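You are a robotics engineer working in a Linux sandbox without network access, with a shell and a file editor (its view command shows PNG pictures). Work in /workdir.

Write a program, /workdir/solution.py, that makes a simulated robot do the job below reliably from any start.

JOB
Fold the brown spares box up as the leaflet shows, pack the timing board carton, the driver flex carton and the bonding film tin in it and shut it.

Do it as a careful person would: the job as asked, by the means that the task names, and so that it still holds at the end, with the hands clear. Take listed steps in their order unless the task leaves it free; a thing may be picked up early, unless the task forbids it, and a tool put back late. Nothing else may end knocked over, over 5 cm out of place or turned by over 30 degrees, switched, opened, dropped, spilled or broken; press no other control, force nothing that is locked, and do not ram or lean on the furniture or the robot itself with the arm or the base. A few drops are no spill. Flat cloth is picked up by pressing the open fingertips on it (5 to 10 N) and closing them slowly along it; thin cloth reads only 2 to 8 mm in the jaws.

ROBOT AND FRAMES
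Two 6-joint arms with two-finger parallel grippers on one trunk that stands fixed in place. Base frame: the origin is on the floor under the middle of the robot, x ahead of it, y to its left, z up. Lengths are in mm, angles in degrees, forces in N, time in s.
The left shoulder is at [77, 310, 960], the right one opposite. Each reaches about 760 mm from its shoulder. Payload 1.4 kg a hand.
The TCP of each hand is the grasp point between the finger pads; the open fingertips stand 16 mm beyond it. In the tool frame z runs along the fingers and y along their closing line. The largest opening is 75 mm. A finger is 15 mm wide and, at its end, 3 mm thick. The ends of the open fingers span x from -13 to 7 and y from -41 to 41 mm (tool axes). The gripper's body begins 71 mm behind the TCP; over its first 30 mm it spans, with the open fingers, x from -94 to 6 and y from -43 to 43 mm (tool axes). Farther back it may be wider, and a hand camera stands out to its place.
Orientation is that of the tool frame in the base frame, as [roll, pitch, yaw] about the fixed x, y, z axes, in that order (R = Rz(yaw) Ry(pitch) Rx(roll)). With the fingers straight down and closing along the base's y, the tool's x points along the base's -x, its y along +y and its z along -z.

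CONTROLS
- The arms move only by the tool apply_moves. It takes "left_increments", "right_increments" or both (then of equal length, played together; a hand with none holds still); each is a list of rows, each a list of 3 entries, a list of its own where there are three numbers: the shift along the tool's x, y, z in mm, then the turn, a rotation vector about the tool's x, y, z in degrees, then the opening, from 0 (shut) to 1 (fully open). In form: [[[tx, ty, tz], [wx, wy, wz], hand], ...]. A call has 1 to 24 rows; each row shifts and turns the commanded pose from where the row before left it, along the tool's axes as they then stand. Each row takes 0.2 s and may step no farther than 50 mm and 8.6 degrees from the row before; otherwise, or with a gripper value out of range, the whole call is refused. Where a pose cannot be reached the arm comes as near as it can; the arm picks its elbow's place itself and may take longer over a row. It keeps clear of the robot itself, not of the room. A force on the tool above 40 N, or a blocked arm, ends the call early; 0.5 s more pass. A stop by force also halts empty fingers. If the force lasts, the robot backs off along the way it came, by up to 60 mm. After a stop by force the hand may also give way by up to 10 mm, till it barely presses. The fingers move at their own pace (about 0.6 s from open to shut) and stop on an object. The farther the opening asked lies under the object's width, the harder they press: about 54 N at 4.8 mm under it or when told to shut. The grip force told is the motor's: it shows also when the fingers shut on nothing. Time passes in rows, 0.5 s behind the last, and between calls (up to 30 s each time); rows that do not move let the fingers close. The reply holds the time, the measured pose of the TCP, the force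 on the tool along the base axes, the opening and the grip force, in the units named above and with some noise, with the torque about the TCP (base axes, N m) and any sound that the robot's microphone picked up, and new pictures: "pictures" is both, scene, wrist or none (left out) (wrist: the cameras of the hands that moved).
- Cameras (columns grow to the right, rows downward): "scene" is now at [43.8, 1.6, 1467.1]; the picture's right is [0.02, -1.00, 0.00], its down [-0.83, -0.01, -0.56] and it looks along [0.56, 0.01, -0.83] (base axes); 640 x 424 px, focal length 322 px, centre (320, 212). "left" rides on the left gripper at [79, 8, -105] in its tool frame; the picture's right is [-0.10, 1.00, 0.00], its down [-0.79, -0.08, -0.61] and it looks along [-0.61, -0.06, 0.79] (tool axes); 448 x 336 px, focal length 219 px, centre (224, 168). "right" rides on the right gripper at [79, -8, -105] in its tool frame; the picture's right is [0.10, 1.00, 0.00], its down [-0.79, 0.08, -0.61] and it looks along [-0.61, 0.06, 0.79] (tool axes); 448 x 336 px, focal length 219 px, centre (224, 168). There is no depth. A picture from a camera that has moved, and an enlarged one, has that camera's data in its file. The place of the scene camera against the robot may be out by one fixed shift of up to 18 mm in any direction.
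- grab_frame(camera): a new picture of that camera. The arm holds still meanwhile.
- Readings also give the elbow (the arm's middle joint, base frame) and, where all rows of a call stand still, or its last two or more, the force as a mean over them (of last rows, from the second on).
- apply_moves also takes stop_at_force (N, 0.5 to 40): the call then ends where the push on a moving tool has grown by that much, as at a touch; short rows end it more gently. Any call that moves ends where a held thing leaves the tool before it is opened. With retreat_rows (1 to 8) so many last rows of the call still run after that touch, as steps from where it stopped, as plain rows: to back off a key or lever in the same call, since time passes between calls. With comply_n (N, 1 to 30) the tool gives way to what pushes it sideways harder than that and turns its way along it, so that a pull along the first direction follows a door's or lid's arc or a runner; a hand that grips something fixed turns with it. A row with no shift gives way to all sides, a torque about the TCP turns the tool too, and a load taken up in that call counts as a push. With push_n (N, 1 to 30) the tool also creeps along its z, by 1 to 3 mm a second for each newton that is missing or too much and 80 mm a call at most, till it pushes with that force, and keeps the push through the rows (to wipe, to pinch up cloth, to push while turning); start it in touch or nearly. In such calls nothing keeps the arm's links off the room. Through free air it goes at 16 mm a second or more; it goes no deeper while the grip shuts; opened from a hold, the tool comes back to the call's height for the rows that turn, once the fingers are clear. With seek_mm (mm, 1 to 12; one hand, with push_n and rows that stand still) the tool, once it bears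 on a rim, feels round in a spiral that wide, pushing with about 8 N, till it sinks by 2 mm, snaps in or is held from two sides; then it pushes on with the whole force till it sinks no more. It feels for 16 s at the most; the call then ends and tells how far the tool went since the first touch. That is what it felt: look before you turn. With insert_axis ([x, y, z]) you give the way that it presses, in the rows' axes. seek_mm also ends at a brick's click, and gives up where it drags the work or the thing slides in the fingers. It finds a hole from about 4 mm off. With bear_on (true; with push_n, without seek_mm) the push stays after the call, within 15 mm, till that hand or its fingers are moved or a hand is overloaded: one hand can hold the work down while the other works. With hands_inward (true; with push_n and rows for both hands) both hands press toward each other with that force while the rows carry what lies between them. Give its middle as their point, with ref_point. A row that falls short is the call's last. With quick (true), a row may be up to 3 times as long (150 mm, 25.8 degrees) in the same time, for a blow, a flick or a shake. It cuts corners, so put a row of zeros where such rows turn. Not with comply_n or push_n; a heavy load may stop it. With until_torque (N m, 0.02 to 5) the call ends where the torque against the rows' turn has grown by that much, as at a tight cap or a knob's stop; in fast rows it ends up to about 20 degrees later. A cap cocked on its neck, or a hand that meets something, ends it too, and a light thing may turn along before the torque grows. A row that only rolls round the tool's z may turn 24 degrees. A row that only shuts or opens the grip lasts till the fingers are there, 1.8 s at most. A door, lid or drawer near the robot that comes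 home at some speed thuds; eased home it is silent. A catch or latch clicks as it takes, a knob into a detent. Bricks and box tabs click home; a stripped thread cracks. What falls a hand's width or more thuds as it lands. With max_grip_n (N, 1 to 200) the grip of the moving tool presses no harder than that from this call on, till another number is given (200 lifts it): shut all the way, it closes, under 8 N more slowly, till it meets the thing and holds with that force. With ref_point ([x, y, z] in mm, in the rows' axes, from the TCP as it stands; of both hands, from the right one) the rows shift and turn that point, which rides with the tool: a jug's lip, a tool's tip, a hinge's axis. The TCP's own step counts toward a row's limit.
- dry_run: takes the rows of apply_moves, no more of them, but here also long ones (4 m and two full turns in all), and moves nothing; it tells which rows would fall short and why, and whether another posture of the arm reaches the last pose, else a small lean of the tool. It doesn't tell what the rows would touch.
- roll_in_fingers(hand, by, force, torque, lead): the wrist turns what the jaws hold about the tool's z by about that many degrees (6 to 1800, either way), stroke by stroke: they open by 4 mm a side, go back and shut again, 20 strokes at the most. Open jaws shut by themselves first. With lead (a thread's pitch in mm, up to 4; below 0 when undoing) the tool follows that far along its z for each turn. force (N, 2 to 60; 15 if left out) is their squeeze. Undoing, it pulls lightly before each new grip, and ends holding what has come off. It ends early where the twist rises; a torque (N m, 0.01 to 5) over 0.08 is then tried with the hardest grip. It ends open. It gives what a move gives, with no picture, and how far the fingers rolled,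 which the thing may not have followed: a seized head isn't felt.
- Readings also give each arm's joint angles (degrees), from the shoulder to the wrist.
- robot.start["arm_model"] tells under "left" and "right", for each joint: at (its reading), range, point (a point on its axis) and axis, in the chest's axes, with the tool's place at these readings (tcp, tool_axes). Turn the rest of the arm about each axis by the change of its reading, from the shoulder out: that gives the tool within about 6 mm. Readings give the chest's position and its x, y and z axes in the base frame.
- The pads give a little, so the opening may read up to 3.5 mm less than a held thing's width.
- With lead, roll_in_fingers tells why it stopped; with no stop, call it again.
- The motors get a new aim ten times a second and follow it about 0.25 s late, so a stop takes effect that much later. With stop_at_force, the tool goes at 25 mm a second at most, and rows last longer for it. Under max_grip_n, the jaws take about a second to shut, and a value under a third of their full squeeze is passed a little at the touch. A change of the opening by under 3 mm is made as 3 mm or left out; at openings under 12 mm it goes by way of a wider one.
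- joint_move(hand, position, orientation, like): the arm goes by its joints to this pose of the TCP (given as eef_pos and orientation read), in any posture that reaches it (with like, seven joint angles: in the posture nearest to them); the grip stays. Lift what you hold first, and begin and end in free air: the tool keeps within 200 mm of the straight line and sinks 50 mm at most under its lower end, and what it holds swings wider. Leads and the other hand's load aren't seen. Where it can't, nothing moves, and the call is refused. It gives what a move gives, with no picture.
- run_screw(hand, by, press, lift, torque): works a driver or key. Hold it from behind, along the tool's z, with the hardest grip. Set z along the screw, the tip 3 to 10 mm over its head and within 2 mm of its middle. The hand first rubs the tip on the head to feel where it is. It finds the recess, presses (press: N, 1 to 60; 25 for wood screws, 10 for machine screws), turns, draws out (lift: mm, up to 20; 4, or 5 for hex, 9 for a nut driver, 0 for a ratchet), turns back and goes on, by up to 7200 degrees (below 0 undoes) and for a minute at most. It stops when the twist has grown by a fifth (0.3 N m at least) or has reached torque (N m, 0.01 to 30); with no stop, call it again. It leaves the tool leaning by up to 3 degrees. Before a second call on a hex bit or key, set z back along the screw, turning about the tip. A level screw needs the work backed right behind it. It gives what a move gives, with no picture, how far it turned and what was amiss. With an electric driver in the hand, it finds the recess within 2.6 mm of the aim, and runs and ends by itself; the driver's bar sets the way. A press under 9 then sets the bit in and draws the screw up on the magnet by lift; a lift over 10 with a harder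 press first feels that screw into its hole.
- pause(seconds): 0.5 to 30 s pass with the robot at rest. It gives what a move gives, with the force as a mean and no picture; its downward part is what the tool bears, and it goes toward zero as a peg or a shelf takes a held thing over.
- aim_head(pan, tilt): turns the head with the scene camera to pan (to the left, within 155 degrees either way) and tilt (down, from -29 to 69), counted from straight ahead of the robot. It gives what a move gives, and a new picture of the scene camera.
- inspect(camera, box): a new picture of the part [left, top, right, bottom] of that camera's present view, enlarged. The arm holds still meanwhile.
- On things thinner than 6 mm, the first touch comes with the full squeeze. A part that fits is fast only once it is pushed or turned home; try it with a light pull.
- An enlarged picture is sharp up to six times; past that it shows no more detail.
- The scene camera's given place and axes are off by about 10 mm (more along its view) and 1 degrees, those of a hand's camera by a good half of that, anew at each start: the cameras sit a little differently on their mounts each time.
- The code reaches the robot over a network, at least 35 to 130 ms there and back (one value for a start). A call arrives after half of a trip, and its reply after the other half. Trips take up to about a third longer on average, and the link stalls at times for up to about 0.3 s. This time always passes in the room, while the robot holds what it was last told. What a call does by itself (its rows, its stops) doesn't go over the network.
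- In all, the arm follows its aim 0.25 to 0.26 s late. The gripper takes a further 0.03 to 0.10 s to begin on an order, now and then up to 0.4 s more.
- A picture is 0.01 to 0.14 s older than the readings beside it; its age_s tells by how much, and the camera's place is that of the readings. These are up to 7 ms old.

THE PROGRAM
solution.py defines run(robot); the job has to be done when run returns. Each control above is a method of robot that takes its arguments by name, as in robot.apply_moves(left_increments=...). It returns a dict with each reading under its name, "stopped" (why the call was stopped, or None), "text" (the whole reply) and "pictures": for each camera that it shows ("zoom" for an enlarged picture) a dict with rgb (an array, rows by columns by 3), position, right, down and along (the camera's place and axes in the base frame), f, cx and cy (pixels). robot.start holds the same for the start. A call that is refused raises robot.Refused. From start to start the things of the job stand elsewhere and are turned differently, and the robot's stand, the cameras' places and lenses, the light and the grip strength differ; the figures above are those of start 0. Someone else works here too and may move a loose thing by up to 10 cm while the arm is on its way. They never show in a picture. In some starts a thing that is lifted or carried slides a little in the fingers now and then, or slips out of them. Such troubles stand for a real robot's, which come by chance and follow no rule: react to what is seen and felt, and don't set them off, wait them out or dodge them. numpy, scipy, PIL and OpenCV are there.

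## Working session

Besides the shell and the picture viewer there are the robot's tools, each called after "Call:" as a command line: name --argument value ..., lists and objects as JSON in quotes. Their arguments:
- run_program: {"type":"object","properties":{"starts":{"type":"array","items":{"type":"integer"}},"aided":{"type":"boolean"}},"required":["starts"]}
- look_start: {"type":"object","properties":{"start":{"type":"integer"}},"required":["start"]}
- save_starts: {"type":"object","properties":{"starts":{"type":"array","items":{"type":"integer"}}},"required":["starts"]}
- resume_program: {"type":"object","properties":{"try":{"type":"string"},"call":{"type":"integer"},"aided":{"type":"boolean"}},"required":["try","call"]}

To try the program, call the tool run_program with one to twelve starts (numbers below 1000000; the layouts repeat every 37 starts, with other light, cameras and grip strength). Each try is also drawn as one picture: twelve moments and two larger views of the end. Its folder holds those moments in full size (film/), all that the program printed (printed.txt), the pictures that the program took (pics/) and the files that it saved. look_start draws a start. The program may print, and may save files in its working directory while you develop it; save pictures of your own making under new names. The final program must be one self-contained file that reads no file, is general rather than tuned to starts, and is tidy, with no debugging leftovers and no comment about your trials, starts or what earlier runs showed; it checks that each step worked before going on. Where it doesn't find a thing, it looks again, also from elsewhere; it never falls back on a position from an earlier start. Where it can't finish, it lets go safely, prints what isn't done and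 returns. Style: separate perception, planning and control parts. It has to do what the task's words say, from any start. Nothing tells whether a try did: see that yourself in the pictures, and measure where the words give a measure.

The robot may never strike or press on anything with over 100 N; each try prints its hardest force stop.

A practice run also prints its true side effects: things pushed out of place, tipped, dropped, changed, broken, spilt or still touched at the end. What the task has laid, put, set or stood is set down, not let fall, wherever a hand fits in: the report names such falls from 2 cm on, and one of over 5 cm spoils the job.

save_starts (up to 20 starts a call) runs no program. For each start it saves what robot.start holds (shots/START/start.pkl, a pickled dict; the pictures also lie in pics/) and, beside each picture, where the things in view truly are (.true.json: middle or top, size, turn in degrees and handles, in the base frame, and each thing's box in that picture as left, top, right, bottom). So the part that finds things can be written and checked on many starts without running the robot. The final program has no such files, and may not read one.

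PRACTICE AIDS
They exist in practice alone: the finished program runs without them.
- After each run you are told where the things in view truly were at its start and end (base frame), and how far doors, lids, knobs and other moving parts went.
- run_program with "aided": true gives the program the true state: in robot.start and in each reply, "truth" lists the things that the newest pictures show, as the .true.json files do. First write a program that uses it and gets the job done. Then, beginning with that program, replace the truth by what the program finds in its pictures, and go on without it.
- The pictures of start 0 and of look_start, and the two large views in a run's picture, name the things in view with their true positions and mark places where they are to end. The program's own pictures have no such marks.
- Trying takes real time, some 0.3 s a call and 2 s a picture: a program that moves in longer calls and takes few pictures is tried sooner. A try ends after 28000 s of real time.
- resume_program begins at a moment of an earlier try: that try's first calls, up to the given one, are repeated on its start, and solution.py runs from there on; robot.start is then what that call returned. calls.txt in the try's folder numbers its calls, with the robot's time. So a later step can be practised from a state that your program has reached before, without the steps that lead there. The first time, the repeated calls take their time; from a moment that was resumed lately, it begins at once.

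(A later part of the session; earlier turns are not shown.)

```bash
cd /workdir; cat src/see.py src/plan.py src/job.py dev/h.py dev/e9.py
```

```text
from blank import *

# =============================================================================
# Perception
# =============================================================================


class View:
    """A picture with its camera."""

    def __init__(self, picture):
        self.rgb = np.asarray(picture['rgb'])
        self.focal = picture['f']
        self.centre = np.array([picture['cx'], picture['cy']]) - 0.5
        self.pose = frame(orthonormal(picture['right'], picture['down'], picture['along']), picture['position'])
        colours = self.rgb.astype(np.float32)
        self.brown = cv2.GaussianBlur(colours[..., 0] - colours[..., 2], (0, 0), 0.7)
        dark = ndimage.binary_opening(self.rgb.max(2) < 70, iterations=3)
        self.robot = ndimage.binary_dilation(dark, iterations=4).astype(np.float32)

    def project(self, points, camera=None):
        seen = apply(inverse(self.pose if camera is None else camera), points)
        return self.centre + self.focal * seen[..., :2] / np.maximum(seen[..., 2:], 1)

    def plan(self, image, xs, ys, height):
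        """The image as seen from straight above, on a level plane."""
        x, y = np.meshgrid(xs, ys, indexing='ij')
        pixels = self.project(np.stack([x, y, np.full_like(x, height)], -1)).astype(np.float32)
        return cv2.remap(image, pixels[..., 0], pixels[..., 1], cv2.INTER_LINEAR)


def sample(image, pixels, outside=np.nan):
    return ndimage.map_coordinates(image, [pixels[..., 1], pixels[..., 0]], order=1, cval=outside)


def card_mask(view):
    """Where the picture has the colour of the card."""
    red, green, blue = cv2.GaussianBlur(view.rgb.astype(np.float32), (0, 0), 0.8).transpose(2, 0, 1) + 1
    warm = np.log(red / blue)
    lit = green > 45
    warm -= np.median(warm[lit])
    return (lit & (warm > 0.3) & (green > blue) & (red > green)).astype(np.float32)


def search_blank(view, height):
    """The pose of the flat blank whose outline best matches the card colour, and how much of it is seen."""
    cell, reach = 5.0, 320.0
    xs, ys = np.arange(-200, 1100, cell), np.arange(-900, 900, cell)
    card = view.plan(card_mask(view), xs, ys, height)
    size = int(2 * reach / cell) + 1
    best = (-np.inf, None, 0.0)
    for yaw in range(0, 360, 3):
        shape = np.zeros((size, size), np.uint8)
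        for panel in PANELS.values():
            corners = (panel.outline @ rot(Z, yaw)[:2, :2].T + reach) / cell
            cv2.fillPoly(shape, [np.int32(corners[:, ::-1] * 16)], 1, shift=4)
        cover = cv2.matchTemplate(card, np.float32(shape), cv2.TM_CCORR)
        row, column = np.unravel_index(cover.argmax(), cover.shape)
        if cover.max() > best[0]:
            pose = frame(rot(Z, yaw), [xs[row] + reach, ys[column] + reach, height])
            best = (cover.max(), pose, cover.max() / shape.sum())
    return best[1:]


def rim_hits(view, rim, camera, reach):
    """Where the card ends in the picture near each rim point: pixels, normals there, and which were found."""
    pixels = view.project(rim.points, camera)
    tangents = view.project(rim.points + rim.tangents, camera) - pixels
    normals = np.c_[tangents[:, 1], -tangents[:, 0]] / (np.linalg.norm(tangents, axis=1)[:, None] + 1e-9)
    normals *= np.sign((normals * (view.project(rim.points + rim.normals, camera) - pixels)).sum(1))[:, None]
    offsets = np.arange(-reach - 1, reach + 1.01, 0.5)
    profiles = sample(view.brown, pixels[:, None] + offsets[None, :, None] * normals[:, None])
    drops = np.nan_to_num(profiles[:, :-4] - profiles[:, 4:])
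    peak = np.clip(drops.argmax(1), 1, drops.shape[1] - 2)
    before, at, after = (drops[np.arange(len(peak)), peak + k] for k in (-1, 0, 1))
    fine = np.clip(0.5 * (before - after) / np.minimum(before - 2 * at + after, -1e-6), -1, 1)
    hits = pixels + (offsets[peak + 2] + 0.5 * fine)[:, None] * normals
    found = np.isfinite(profiles).all(1) & (at > 8) & (at >= before) & (at >= after)
    found &= sample(view.robot, hits, 1) < 0.1
    return hits, normals, found & ~(rim.narrow & (reach > 3))


def fit_rim(view, rim, camera, move, damping, reaches):
    """Moves the camera, given in the box frame, till the rim lies on the card's edges in the picture.

    Returns the camera's pose, the covariance of the move's numbers, and how many points fit.
    """
    for reach in reaches:
        hits, normals, found = rim_hits(view, rim, camera, reach)
        if found.sum() < 15:
            return camera, None, 0

        def misses(change):
            return ((view.project(rim.points[found], move(camera, change)) - hits[found]) * normals[found]).sum(1)

        change = np.zeros(len(damping))
        for turn in range(8):
            miss = misses(change)
            slopes = np.array([(misses(change + step) - miss) / 1e-3 for step in np.eye(len(change)) * 1e-3]).T
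            weights = 1 / (1 + (miss / max(0.3, 0.5 * reach * 0.7 ** turn)) ** 2) ** 2
            information = slopes.T @ (slopes * weights[:, None]) + np.diag(damping) * (0.001 if reach < 7 else 0.03)
            change -= np.linalg.solve(information, slopes.T @ (weights * miss))
        fitting = int((np.abs(misses(change)) < 1).sum())
        camera = move(camera, change)
    return camera, np.linalg.inv(information), fitting


def locate_camera(view, box, reaches=(30, 20, 12, 8, 5, 3, 2, 2)):
    """The true pose of the camera from the flat blank in its picture, its covariance, and how many points fit."""
    camera, covariance, fitting = fit_rim(view, BLANK_RIM, inverse(box) @ view.pose,
                                          lambda pose, twist: pose @ nudge(twist), [1, 1, 1, 9, 9, 9], reaches)
    return box @ camera, covariance, fitting


def locate_box(view, box, rim, reaches=(20, 12, 8, 5, 3, 2, 2)):
    """The pose of the box on the table, near a guess, and the share of the rim that fits."""
    def slide(pose, change):
        return frame(rot(Z, change[2]), [*change[:2], 0]) @ pose

    camera, _, fitting = fit_rim(view, rim, inverse(box) @ view.pose, slide, [1, 1, 4], reaches)
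    return view.pose @ inverse(camera), fitting / len(rim.points)
from ctl import *

# =============================================================================
# Planning
# =============================================================================

HAND_CORNERS = np.array([[x, y, z] for x, z, half in ((6, 16, 41), (-94, -71, 43), (92, -105, 21))
                         for y in (-half, half)])
DRAG_SPOTS = [(68, -149), (110, -98), (110, 92), (105, 168), (105, 208), (54, 264)]    # near corners of panels


def upright(heading):
    """The tool pointing straight down, with its x axis (the camera's side) along this level heading."""
    return np.column_stack([heading, np.cross(-Z, heading), -Z])


def tool_at(rotation, place, point=TIP):
    """The pose of the tool that is turned so and has this point of it at this place."""
    return frame(rotation, place - rotation @ point)


def parking_pose(side, table):
    return frame(upright(-X), [260, -side * 440, table + 220])


def survey_poses(arm, side, box, count=12):
    """Varied postures from which the hand's camera sees the flat blank, ordered so that the ways are short."""
    chance = np.random.default_rng(0)
    table = box[2, 3]
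    farthest = apply(box, BLANK_RIM.points)[:, 0].max() - 60
    postures = []
    for _ in range(600):
        rotation = (rot(Z, side * chance.uniform(-60, 100)) @ rot(X, chance.uniform(-35, 35))
                    @ rot(Y, chance.uniform(-25, 30)) @ upright(-X))
        spot = apply(box, [chance.uniform(-70, 70), chance.uniform(-80, 60), 0])
        eye = spot - rotation @ [-0.4, 0, 0.92] * chance.uniform(180, 250)
        pose = tool_at(rotation, eye, arm.camera[:3, 3])
        corners = apply(pose, HAND_CORNERS)
        if corners[:, 2].min() < table + 75 or corners[:, 0].max() > farthest or corners[:, 0].min() < 190:
            continue
        angles = arm.solve(pose)
        if angles is not None and np.minimum(angles - arm.chain.low, arm.chain.high - angles).min() > 6:
            postures.append(angles)
        if len(postures) == 5 * count:
            break
    postures = np.array(postures)
    scaled = postures / postures.std(0)
    chosen = [0]
    while len(chosen) < count:
        chosen.append(np.linalg.norm(scaled[:, None] - scaled[chosen], axis=2).min(1).argmax())
    ordered = [arm.goal.angles]
    while chosen:
        nearest = min(chosen, key=lambda k: np.abs(postures[k] - ordered[-1]).max())
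        chosen.remove(nearest)
        ordered.append(postures[nearest])
    return [arm.pose_at(angles) for angles in ordered[1:]]


def clear_of(pose, floor):
    """The pose, raised if need be till all of the hand is above the floor."""
    return shift(Z * max(0.0, floor - apply(pose, HAND_CORNERS)[:, 2].min())) @ pose


def transit(arm, pose, floor, opening=None, near=None):
    """A path that rises above the floor, swings over to above the pose and comes straight down to it."""
    path = arm.line([Step(clear_of(arm.aim, floor), push=np.zeros(3))], stride=25)
    above = arm.solve(clear_of(pose, floor), near)
    if above is None:
        raise Trouble(f'the {arm.hand} hand cannot reach {pose[:3, 3].round()}')
    first = path[-1]
    count = int(np.abs(above - first.angles).max() / 6) + 1
    for k in range(1, count + 1):
        angles = first.angles + (above - first.angles) * k / count
        raised = arm.solve(clear_of(arm.pose_at(angles), floor), angles)
        path.append(first.towards(Step(opening=opening), 1, angles if raised is None else raised))
    return path + arm.line([Step(pose)], stride=25, last=path[-1])


def ease(arm, poses, near=None):
    """How far the joints stay from their limits and the arm from being stretched along these poses; and the first posture."""
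    margin, first = np.inf, None
    for pose in poses:
        near = arm.solve(pose, near)
        if near is None:
            return -np.inf, None
        first = near if first is None else first
        margin = min(margin, (near - arm.chain.low).min(), (arm.chain.high - near).min(), near[2] - 30)
    return margin, first


def pressing(heading, lean):
    """The tool with its camera towards this heading and its top leaning that way too."""
    return rot(np.cross(Z, heading), lean) @ upright(heading)


def slid(box, target, part):
    """The blank's pose this part of the way to the target, turning about its middle."""
    rotation = rot(Z, yaw_of(box) + wrap(yaw_of(target) - yaw_of(box)) * part)
    middle = apply(box, BLANK_MIDDLE) * (1 - part) + apply(target, BLANK_MIDDLE) * part
    return frame(rotation, middle - rotation @ BLANK_MIDDLE)


def drag_stroke(arms, boxes, table_edge):
    """For each hand, the fingertip's poses that slide the blank through the box poses; None if there are none."""
    spots = [[side * x, y, CARD] for x, y in DRAG_SPOTS for side in (LEFT, RIGHT)]
    tracks = [np.array([apply(box, spot) for box in boxes]) for spot in spots]
    choices = {}
    for side, arm in arms.items():
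        choices[side] = []
        for track in tracks:
            towards_foot = (arm.chain.points[0] - track.mean(0)) * [1, 1, 0]
            rotation = pressing(towards_foot / length(towards_foot), 20)
            poses = [tool_at(rotation, place) for place in track]
            if track[:, 0].min() > max(table_edge + 20, 260) and (side * track[:, 1]).max() < 40:
                margin = ease(arm, poses)[0]
                if margin > 3:
                    choices[side].append((min(margin, 15), track, poses))
    best, stroke = 0, None
    for left_margin, left_track, left_poses in choices[LEFT]:
        for right_margin, right_track, right_poses in choices[RIGHT]:
            gap = (left_track - right_track)[:, 1].min()
            score = min(gap, 220) + 3 * min(left_margin, right_margin)
            if gap > 140 and score > best:
                best, stroke = score, {LEFT: left_poses, RIGHT: right_poses}
    return stroke
from plan import *

# =============================================================================
# The job
# =============================================================================

BENCH_HEIGHT = 740.0    # a first guess; the blank's size in the pictures corrects it


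def levelled(pose):
    return frame(rot(Z, yaw_of(pose)), pose[:3, 3])


class Job:
    def __init__(self, robot):
        self.rig = Rig(robot)
        self.arms = self.rig.arms
        self.table = BENCH_HEIGHT
        self.box = None
        self.table_edge = 250.0
        self.sightings = {LEFT: [], RIGHT: []}

    def go(self, poses, opening=None, height=90):
        """Takes hands through free air, at this height over the table or more, to their poses, given by side."""
        self.rig.play({side: transit(self.arms[side], pose, self.table + height, opening)
                       for side, pose in poses.items()})

    def park(self, *sides, height=90):
        self.go({side: parking_pose(side, self.table) for side in sides}, height=height)

    def find_blank(self):
        view = self.rig.scene_view()
        rough, share = search_blank(view, self.table)
        camera, _, fitting = locate_camera(view, rough, (8, 5, 3, 2, 2))
        seen = view.pose @ inverse(camera) @ rough
        close = self.rig.close_view(apply(seen, BLANK_RIM.points))
        camera, _, fitting = locate_camera(close, seen, (8, 5, 3, 2, 2))
        seen = view.pose @ inverse(camera) @ seen
        self.box = levelled(seen)
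        self.table = self.box[2, 3]
        self.rig.head_error = self.box @ inverse(seen)
        view.pose = self.rig.head_error @ view.pose

    def find_again(self, rim):
        view = self.rig.close_view(apply(self.box, np.vstack([rim.points + 15 * rim.normals])))
        self.box, share = locate_box(view, self.box, rim)
        return share

    def find_blank_again(self):
        self.box, _ = search_blank(self.rig.scene_view(), self.table)
        return self.find_again(BLANK_RIM)

    def calibrate(self, side):
        arm = self.arms[side]
        for k, pose in enumerate(survey_poses(arm, side, self.box)):
            self.go({side: pose}, height=70)
            camera, covariance, fitting = locate_camera(self.rig.hand_view(side), self.box)
            if fitting > 90:
                self.sightings[side].append((arm.reading, arm.command, camera, covariance))
                if k in (0, 2):
                    arm.calibrate(self.sightings[side])
        print(arm.calibrate(self.sightings[side]))

    def drag(self, target):
        """Slides the blank to the target under a fingertip of each hand."""
        boxes = [slid(self.box, target, part) for part in np.linspace(0, 1, 7)]
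        stroke = drag_stroke(self.arms, boxes, self.table_edge)
        self.go({side: shift(Z * 25) @ poses[0] for side, poses in stroke.items()}, 0)
        steps = {}
        for side, poses in stroke.items():
            steps[side] = [Step(shift(Z * 5) @ poses[0], point=TIP), Step(poses[0], push=-Z * 7)]
            for first, last in zip(poses, poses[1:]):
                way = last[:3, 3] - first[:3, 3]
                steps[side].append(Step(last, push=7 * (0.45 * way / max(length(way), 1.0) - Z)))
            steps[side] += [Step(push=-Z * 2), Step(shift(Z * 20) @ poses[-1], push=np.zeros(3))]
        self.rig.move_both(steps, stride=12)
        self.box = target
import sys,pickle,time; sys.path.insert(0,'/workdir/src')
from job import *
np.set_printoptions(precision=1,suppress=True,linewidth=200)
SHORT={'left':'L','right':'R','front':'f','back':'b','ear':'ear','wall':'','side':'side'}
class Spy:
    def __init__(s,robot,n=0,truth=None):
        s.robot=robot; s.start=robot.start; s.n=n; s.truth=truth or {}; s.Refused=robot.Refused; s.see(robot.start)
    def see(s,r):
        for t in r.get('truth',None) or []: s.truth[t['name'].replace('brown spares box ','')]=t
        ex=[f'{k}: {v}' for k,v in r.items() if k not in ('text','stopped','truth','pictures','clock','arm_model','taken') and not k.startswith(('left','right','chest','head','stops so far','stopped')) and 'of its own' not in k]
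        if ex or r.get('stopped'): print('  !!',s.n,r.get('stopped') or '',ex)
        return r
    def __getattr__(s,name):
        def f(*a,**k):
            s.n+=1
            r=s.see(getattr(s.robot,name)(*a,**k))
            if 'left_joint angles' in r:
                with open('log.txt','a') as f:
                    f.write(f"{s.n} {name} t={r['clock']} rows={len(k.get('left_increments',k.get('right_increments',[])))} {ang()}\n")
                    for side,arm in J.arms.items():
                        if arm.hand+'_increments' in k or name!='apply_moves':
                            q=joint_angles(r,arm.hand); f.write(f"    {arm.hand} q{q} strain{arm.command-q} F{-np.array(r[arm.hand+'_contact_force'])} w{r[arm.hand+'_grip_width']}\n")
                with open('text.txt','a') as f: f.write(f"--- {s.n}\n"+r['text'][:r['text'].find('truth')]+'\n')
            return r
        return f
def begin(robot,path=None):
    global J
    if path is None: J=Job(Spy(robot))
    else:
        J,n,truth=pickle.load(open('../'+path+'.pkl','rb')); J.rig.robot=Spy(robot,n,truth)
    return J
def save(name):
    sp=J.rig.robot; J.rig.robot=None; rp=J.rig.reply; J.rig.reply={k:v for k,v in rp.items() if k!='pictures'}
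    pickle.dump((J,sp.n,sp.truth),open(name+'.pkl','wb')); J.rig.robot=sp; print('saved',name,'call',sp.n)
def ang():
    return ' '.join(''.join(SHORT.get(w,w) for w in k.split())+'=%d'%round(t['now']) for k,t in J.rig.robot.truth.items() if 'now' in t and abs(t['now'])>0.7)
def tbox():
    t=J.rig.robot.truth['brown spares box']; return np.array([*t['centre'],t['yaw'],t['tilt']])
def tip(side,pt=TIP): return apply(inverse(J.box)@J.arms[side].pose,pt)
def frc(side): return -J.box[:3,:3].T@J.rig.force(side)
def rep(tag,*sides):
    print(tag,*[f'{tip(s,J.arms[s].goal.point)} F{frc(s)} w{J.rig.reply[HANDS[s]+"_grip_width"]:.1f}' for s in sides],ang(),tbox())
def zoom(name,half=130,at=(0,0,20)):
    v=J.rig.close_view(apply(J.box,np.array(at)+np.array([[-half,0,0],[half,0,0]]))); cv2.imwrite(f'z_{name}.png',v.rgb[...,::-1]); keep(name,v); return v
def keep(name,v): pickle.dump((v,J.box,dict(J.rig.robot.truth),[a.pose for a in J.arms.values()]),open(f'v_{name}.pkl','wb'))
def snap(name,side):
    v=J.rig.hand_view(side); cv2.imwrite(f'z_{name}.png',v.rgb[...,::-1]); keep(name,v); return v
from h import *
def run(robot):
    j=begin(robot); t=time.time(); g=j.rig
    j.park(LEFT,RIGHT); g.synchronise(LEFT); g.synchronise(RIGHT); j.find_blank(); print(j.box[:3,3],yaw_of(j.box),tbox())
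    for s in (LEFT,RIGHT):
        j.calibrate(s); j.park(s)
    save('cal')
    j.drag(frame(rot(Z,-90),[395,0,j.table])); print(j.box[:3,3],yaw_of(j.box)); print(j.find_again(BLANK_RIM),j.box[:3,3],yaw_of(j.box),tbox())
    save('std')
```

```bash
cd /workdir; ls runs old tmp pics start0/pics; ls runs/021_start12; ls shots/12 shots/12/pics
```

```text
old:
e1.py
e2.py
e3.py
e4.py
e5.py
e6.py
e7.py
e8.py
kin.py
mot.py
t1.py
t2.py
t3.py
t4.py
t5.py
t6.py
vis.py

pics:

runs:
002_start0
003_start0
004_start0
005_start0
006_start0
007_start12
008_start12
009_start12
010_start12
011_start12
012_start12
013_start12
014_start12
015_start12
015_start14
016_start12
016_start14
017_start12
018_start12
019_start12
020_start12
021_start12
022_start12
023_start12
024_start12
025_start12
026_start12

start0/pics:
000_left.json
000_left.png
000_right.json
000_right.png
000_scene.json
000_scene.png

tmp:
a.png
b.png
rect.png
s00.png
s01.png
s02.png
s03.png
s04.png
s05.png
s06.png
s07.png
s08.png
s09.png
s10.png
s11.png
s12.png
s13.png
s14.png
s15.png
s16.png
s17.png
s18.png
s19.png
cal.pkl
calls.txt
film
film.png
pics
printed.txt
solution.py
std.pkl
shots/12:
pics
start.pkl

shots/12/pics:
000_left.json
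000_left.png
000_left.true.json
000_right.json
000_right.png
000_right.true.json
000_scene.json
000_scene.png
000_scene.true.json
```

View /workdir/start0/pics/000_scene.png

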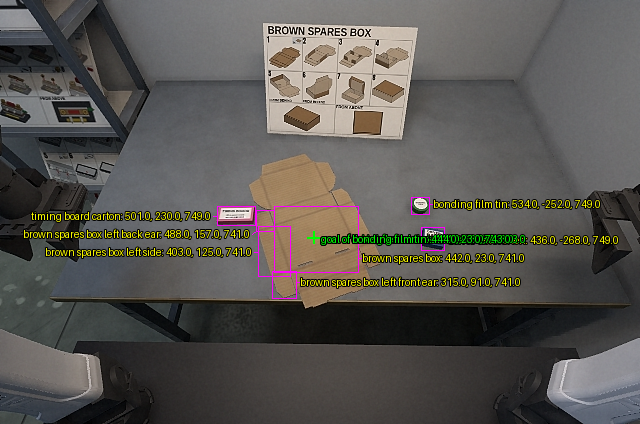

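```bash
cd /workdir; ls runs/002_start0 runs/002_start0/pics runs/003_start0 runs/003_start0/pics | head -80; cat shots/12/pics/000_scene.true.json | head -120
```

```text
runs/002_start0:
calls.txt
film
film.png
pics
printed.txt
solution.py

runs/002_start0/pics:
000_left.json
000_left.png
000_right.json
000_right.png
000_scene.json
000_scene.png
001_zoom.json
001_zoom.png
002_zoom.json
002_zoom.png
003_zoom.json
003_zoom.png
004_zoom.json
004_zoom.png
005_zoom.json
005_zoom.png
006_zoom.json
006_zoom.png
007_zoom.json
007_zoom.png
008_zoom.json
008_zoom.png
009_zoom.json
009_zoom.png
010_zoom.json
010_zoom.png

runs/003_start0:
calls.txt
film
film.png
pics
printed.txt
solution.py
zooms.pkl

runs/003_start0/pics:
000_left.json
000_left.png
000_right.json
000_right.png
000_scene.json
000_scene.png
001_zoom.json
001_zoom.png
002_zoom.json
002_zoom.png
003_zoom.json
003_zoom.png
004_zoom.json
004_zoom.png
005_zoom.json
005_zoom.png
006_zoom.json
006_zoom.png
007_left.json
007_left.png
007_right.json
007_right.png
007_scene.json
007_scene.png
008_scene.json
008_scene.png
009_zoom.json
009_zoom.png
010_scene.json
010_scene.png
011_zoom.json
011_zoom.png
{"time_s": 0.0, "things": [{"name": "brown spares box", "centre": [407.0, 56.0, 741.0], "size": [173.0, 138.0, 3.0], "yaw": -94.0, "tilt": 0, "foot_top_z": [740.0, 743.0], "box": [239, 194, 310, 243]}, {"name": "timing board carton", "centre": [461.0, 271.0, 749.0], "size": [92.0, 46.0, 18.0], "yaw": -92.0, "tilt": 0, "foot_top_z": [740.0, 758.0], "box": [172, 196, 209, 216]}, {"name": "brown spares box inside", "top": [408.0, 56.0, 743.0], "size": [146.0, 101.0], "yaw": -94.0}, {"name": "driver flex carton", "centre": [341.0, -255.0, 749.0], "size": [50.0, 46.0, 18.0], "yaw": -70.0, "tilt": 0, "foot_top_z": [740.0, 758.0],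 "box": [386, 215, 414, 240]}, {"name": "bonding film tin", "centre": [511.0, -257.0, 749.0], "size": [46.0, 46.0, 18.0], "yaw": -98.0, "tilt": 0, "foot_top_z": [740.0, 758.0], "box": [378, 164, 396, 181]}, {"name": "brown spares box front wall", "centre": [315.0, 63.0, 741.0], "moves": "turns", "axis": [0.07, 1.0, 0.0], "pivot": [338.0, 61.0, 741.0], "now": -0.0, "shut_open": [90.0, 0.0], "box": [237, 241, 311, 261]}, {"name": "brown spares box wall top", "centre": [289.0, 65.0, 741.0], "moves": "turns", "axis": [0.07, 1.0, 0.0], "pivot": [293.0, 64.0, 741.0], "now": -0.0, "shut_open": [90.0, 0.0], "box": [239, 258, 309, 263]}, {"name": "brown spares box inner wall", "centre": [264.0, 66.0, 741.0], "handles": [[250.0, 68.0, 741.0]], "moves": "turns", "axis": [0.07, 1.0, 0.0], "pivot": [286.0, 65.0, 741.0], "now": 0.0, "shut_open": [90.0, 0.0], "box": [238, 261, 309, 282]}, {"name": "brown spares box left front ear", "centre": [321.0, 172.0, 741.0], "handles": [[298.0, 164.0, 741.0]], "moves": "turns", "axis": [0.07, 1.0, 0.0], "pivot": [349.0, 170.0, 741.0], "now": -0.0, "shut_open": [90.0, 0.0], "box": [220, 242, 239, 265]}, {"name": "brown spares box left side", "centre": [415.0, 165.0, 741.0], "moves": "turns", "axis": [1.0, -0.07, 0.0], "pivot": [413.0, 142.0, 741.0], "now": 0.0, "shut_open": [90.0, 0.0], "box": [222, 196, 244, 242]}, {"name": "brown spares box right front ear", "centre": [304.0, -46.0, 741.0], "handles": [[283.0, -40.0, 741.0]], "moves": "turns", "axis": [0.07, 1.0, 0.0], "pivot": [333.0, -49.0, 741.0], "now": -0.0, "shut_open": [90.0, 0.0], "box": [311, 239, 328, 262]}, {"name": "brown spares box right side", "centre": [398.0, -53.0, 741.0], "moves": "turns", "axis": [-1.0, 0.07, 0.0], "pivot": [400.0, -30.0, 741.0], "now": 0.0, "shut_open": [90.0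, 0.0], "box": [309, 194, 328, 240]}, {"name": "brown spares box back wall", "centre": [498.0, 49.0, 741.0], "moves": "turns", "axis": [-0.07, -1.0, 0.0], "pivot": [475.0, 51.0, 741.0], "now": -0.0, "shut_open": [90.0, 0.0], "box": [245, 180, 309, 195]}, {"name": "brown spares box left back ear", "centre": [506.0, 158.0, 741.0], "handles": [[524.0, 147.0, 741.0]], "moves": "turns", "axis": [-0.07, -1.0, 0.0], "pivot": [480.0, 160.0, 741.0], "now": 0.0, "shut_open": [90.0, 0.0], "box": [228, 189, 244, 197]}, {"name": "brown spares box right back ear", "centre": [489.0, -60.0, 741.0], "handles": [[509.0, -57.0, 741.0]], "moves": "turns", "axis": [-0.07, -1.0, 0.0], "pivot": [464.0, -59.0, 741.0], "now": 0.0, "shut_open": [90.0, 0.0], "box": [310, 178, 325, 195]}, {"name": "brown spares box lid", "centre": [584.0, 43.0, 741.0], "moves": "turns", "axis": [-0.07, -1.0, 0.0], "pivot": [520.0, 47.0, 741.0], "now": 0.0, "shut_open": [90.0, 0.0], "box": [249, 144, 308, 181]}]}
```

```bash
cd /workdir; cat mont.py; python3 mont.py tmp/a.png 3 0.7 runs/003_start0/pics/00[1-6]_zoom.png; python3 -c "
from PIL import Image; print(Image.open('tmp/a.png').size)"
```

```text
import sys
from PIL import Image
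def mont(files, out, cols=2, scale=1.0):
    ims=[Image.open(f).convert('RGB') for f in files]
    w=max(i.width for i in ims); h=max(i.height for i in ims)
    w=int(w*scale);h=int(h*scale)
    rows=(len(ims)+cols-1)//cols
    M=Image.new('RGB',(w*cols,h*rows))
    for k,i in enumerate(ims):
        M.paste(i.resize((int(i.width*scale),int(i.height*scale)),Image.LANCZOS),((k%cols)*w,(k//cols)*h))
    M.save(out)
if __name__=='__main__':
    mont(sys.argv[4:], sys.argv[1], int(sys.argv[2]), float(sys.argv[3]))
(1344, 592)
```

View /workdir/tmp/a.png

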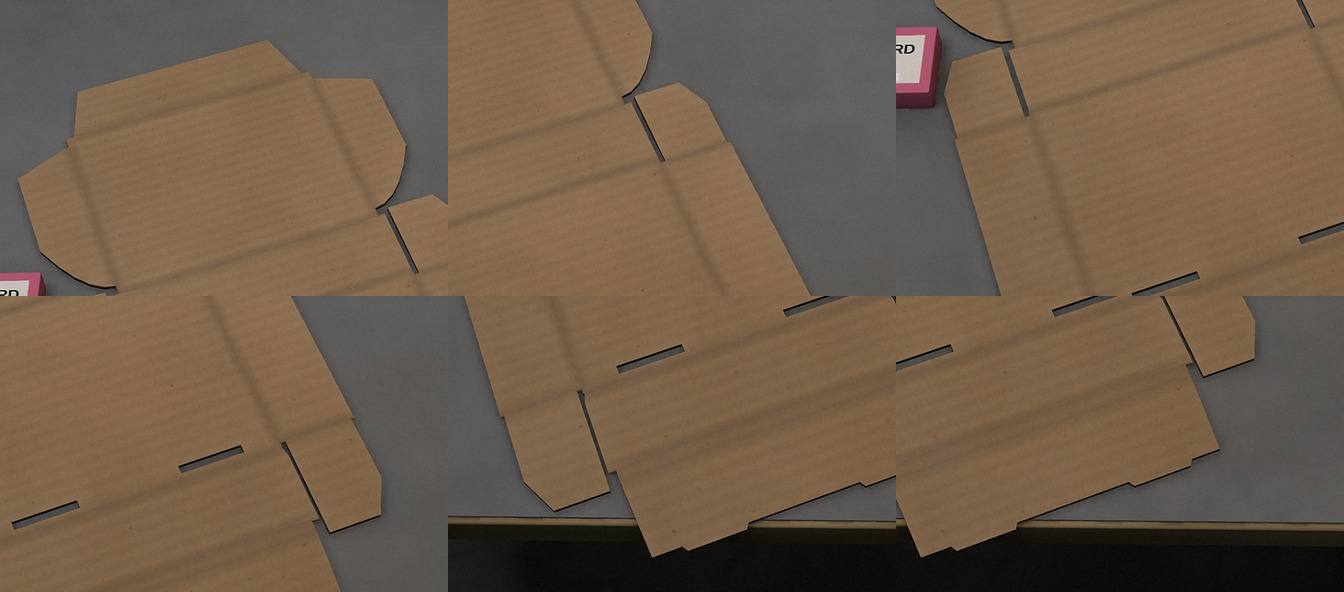

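```bash
cd /workdir; python3 mont.py tmp/a.png 3 0.75 runs/002_start0/pics/00[1-9]_zoom.png
```

```text
(no output)
```

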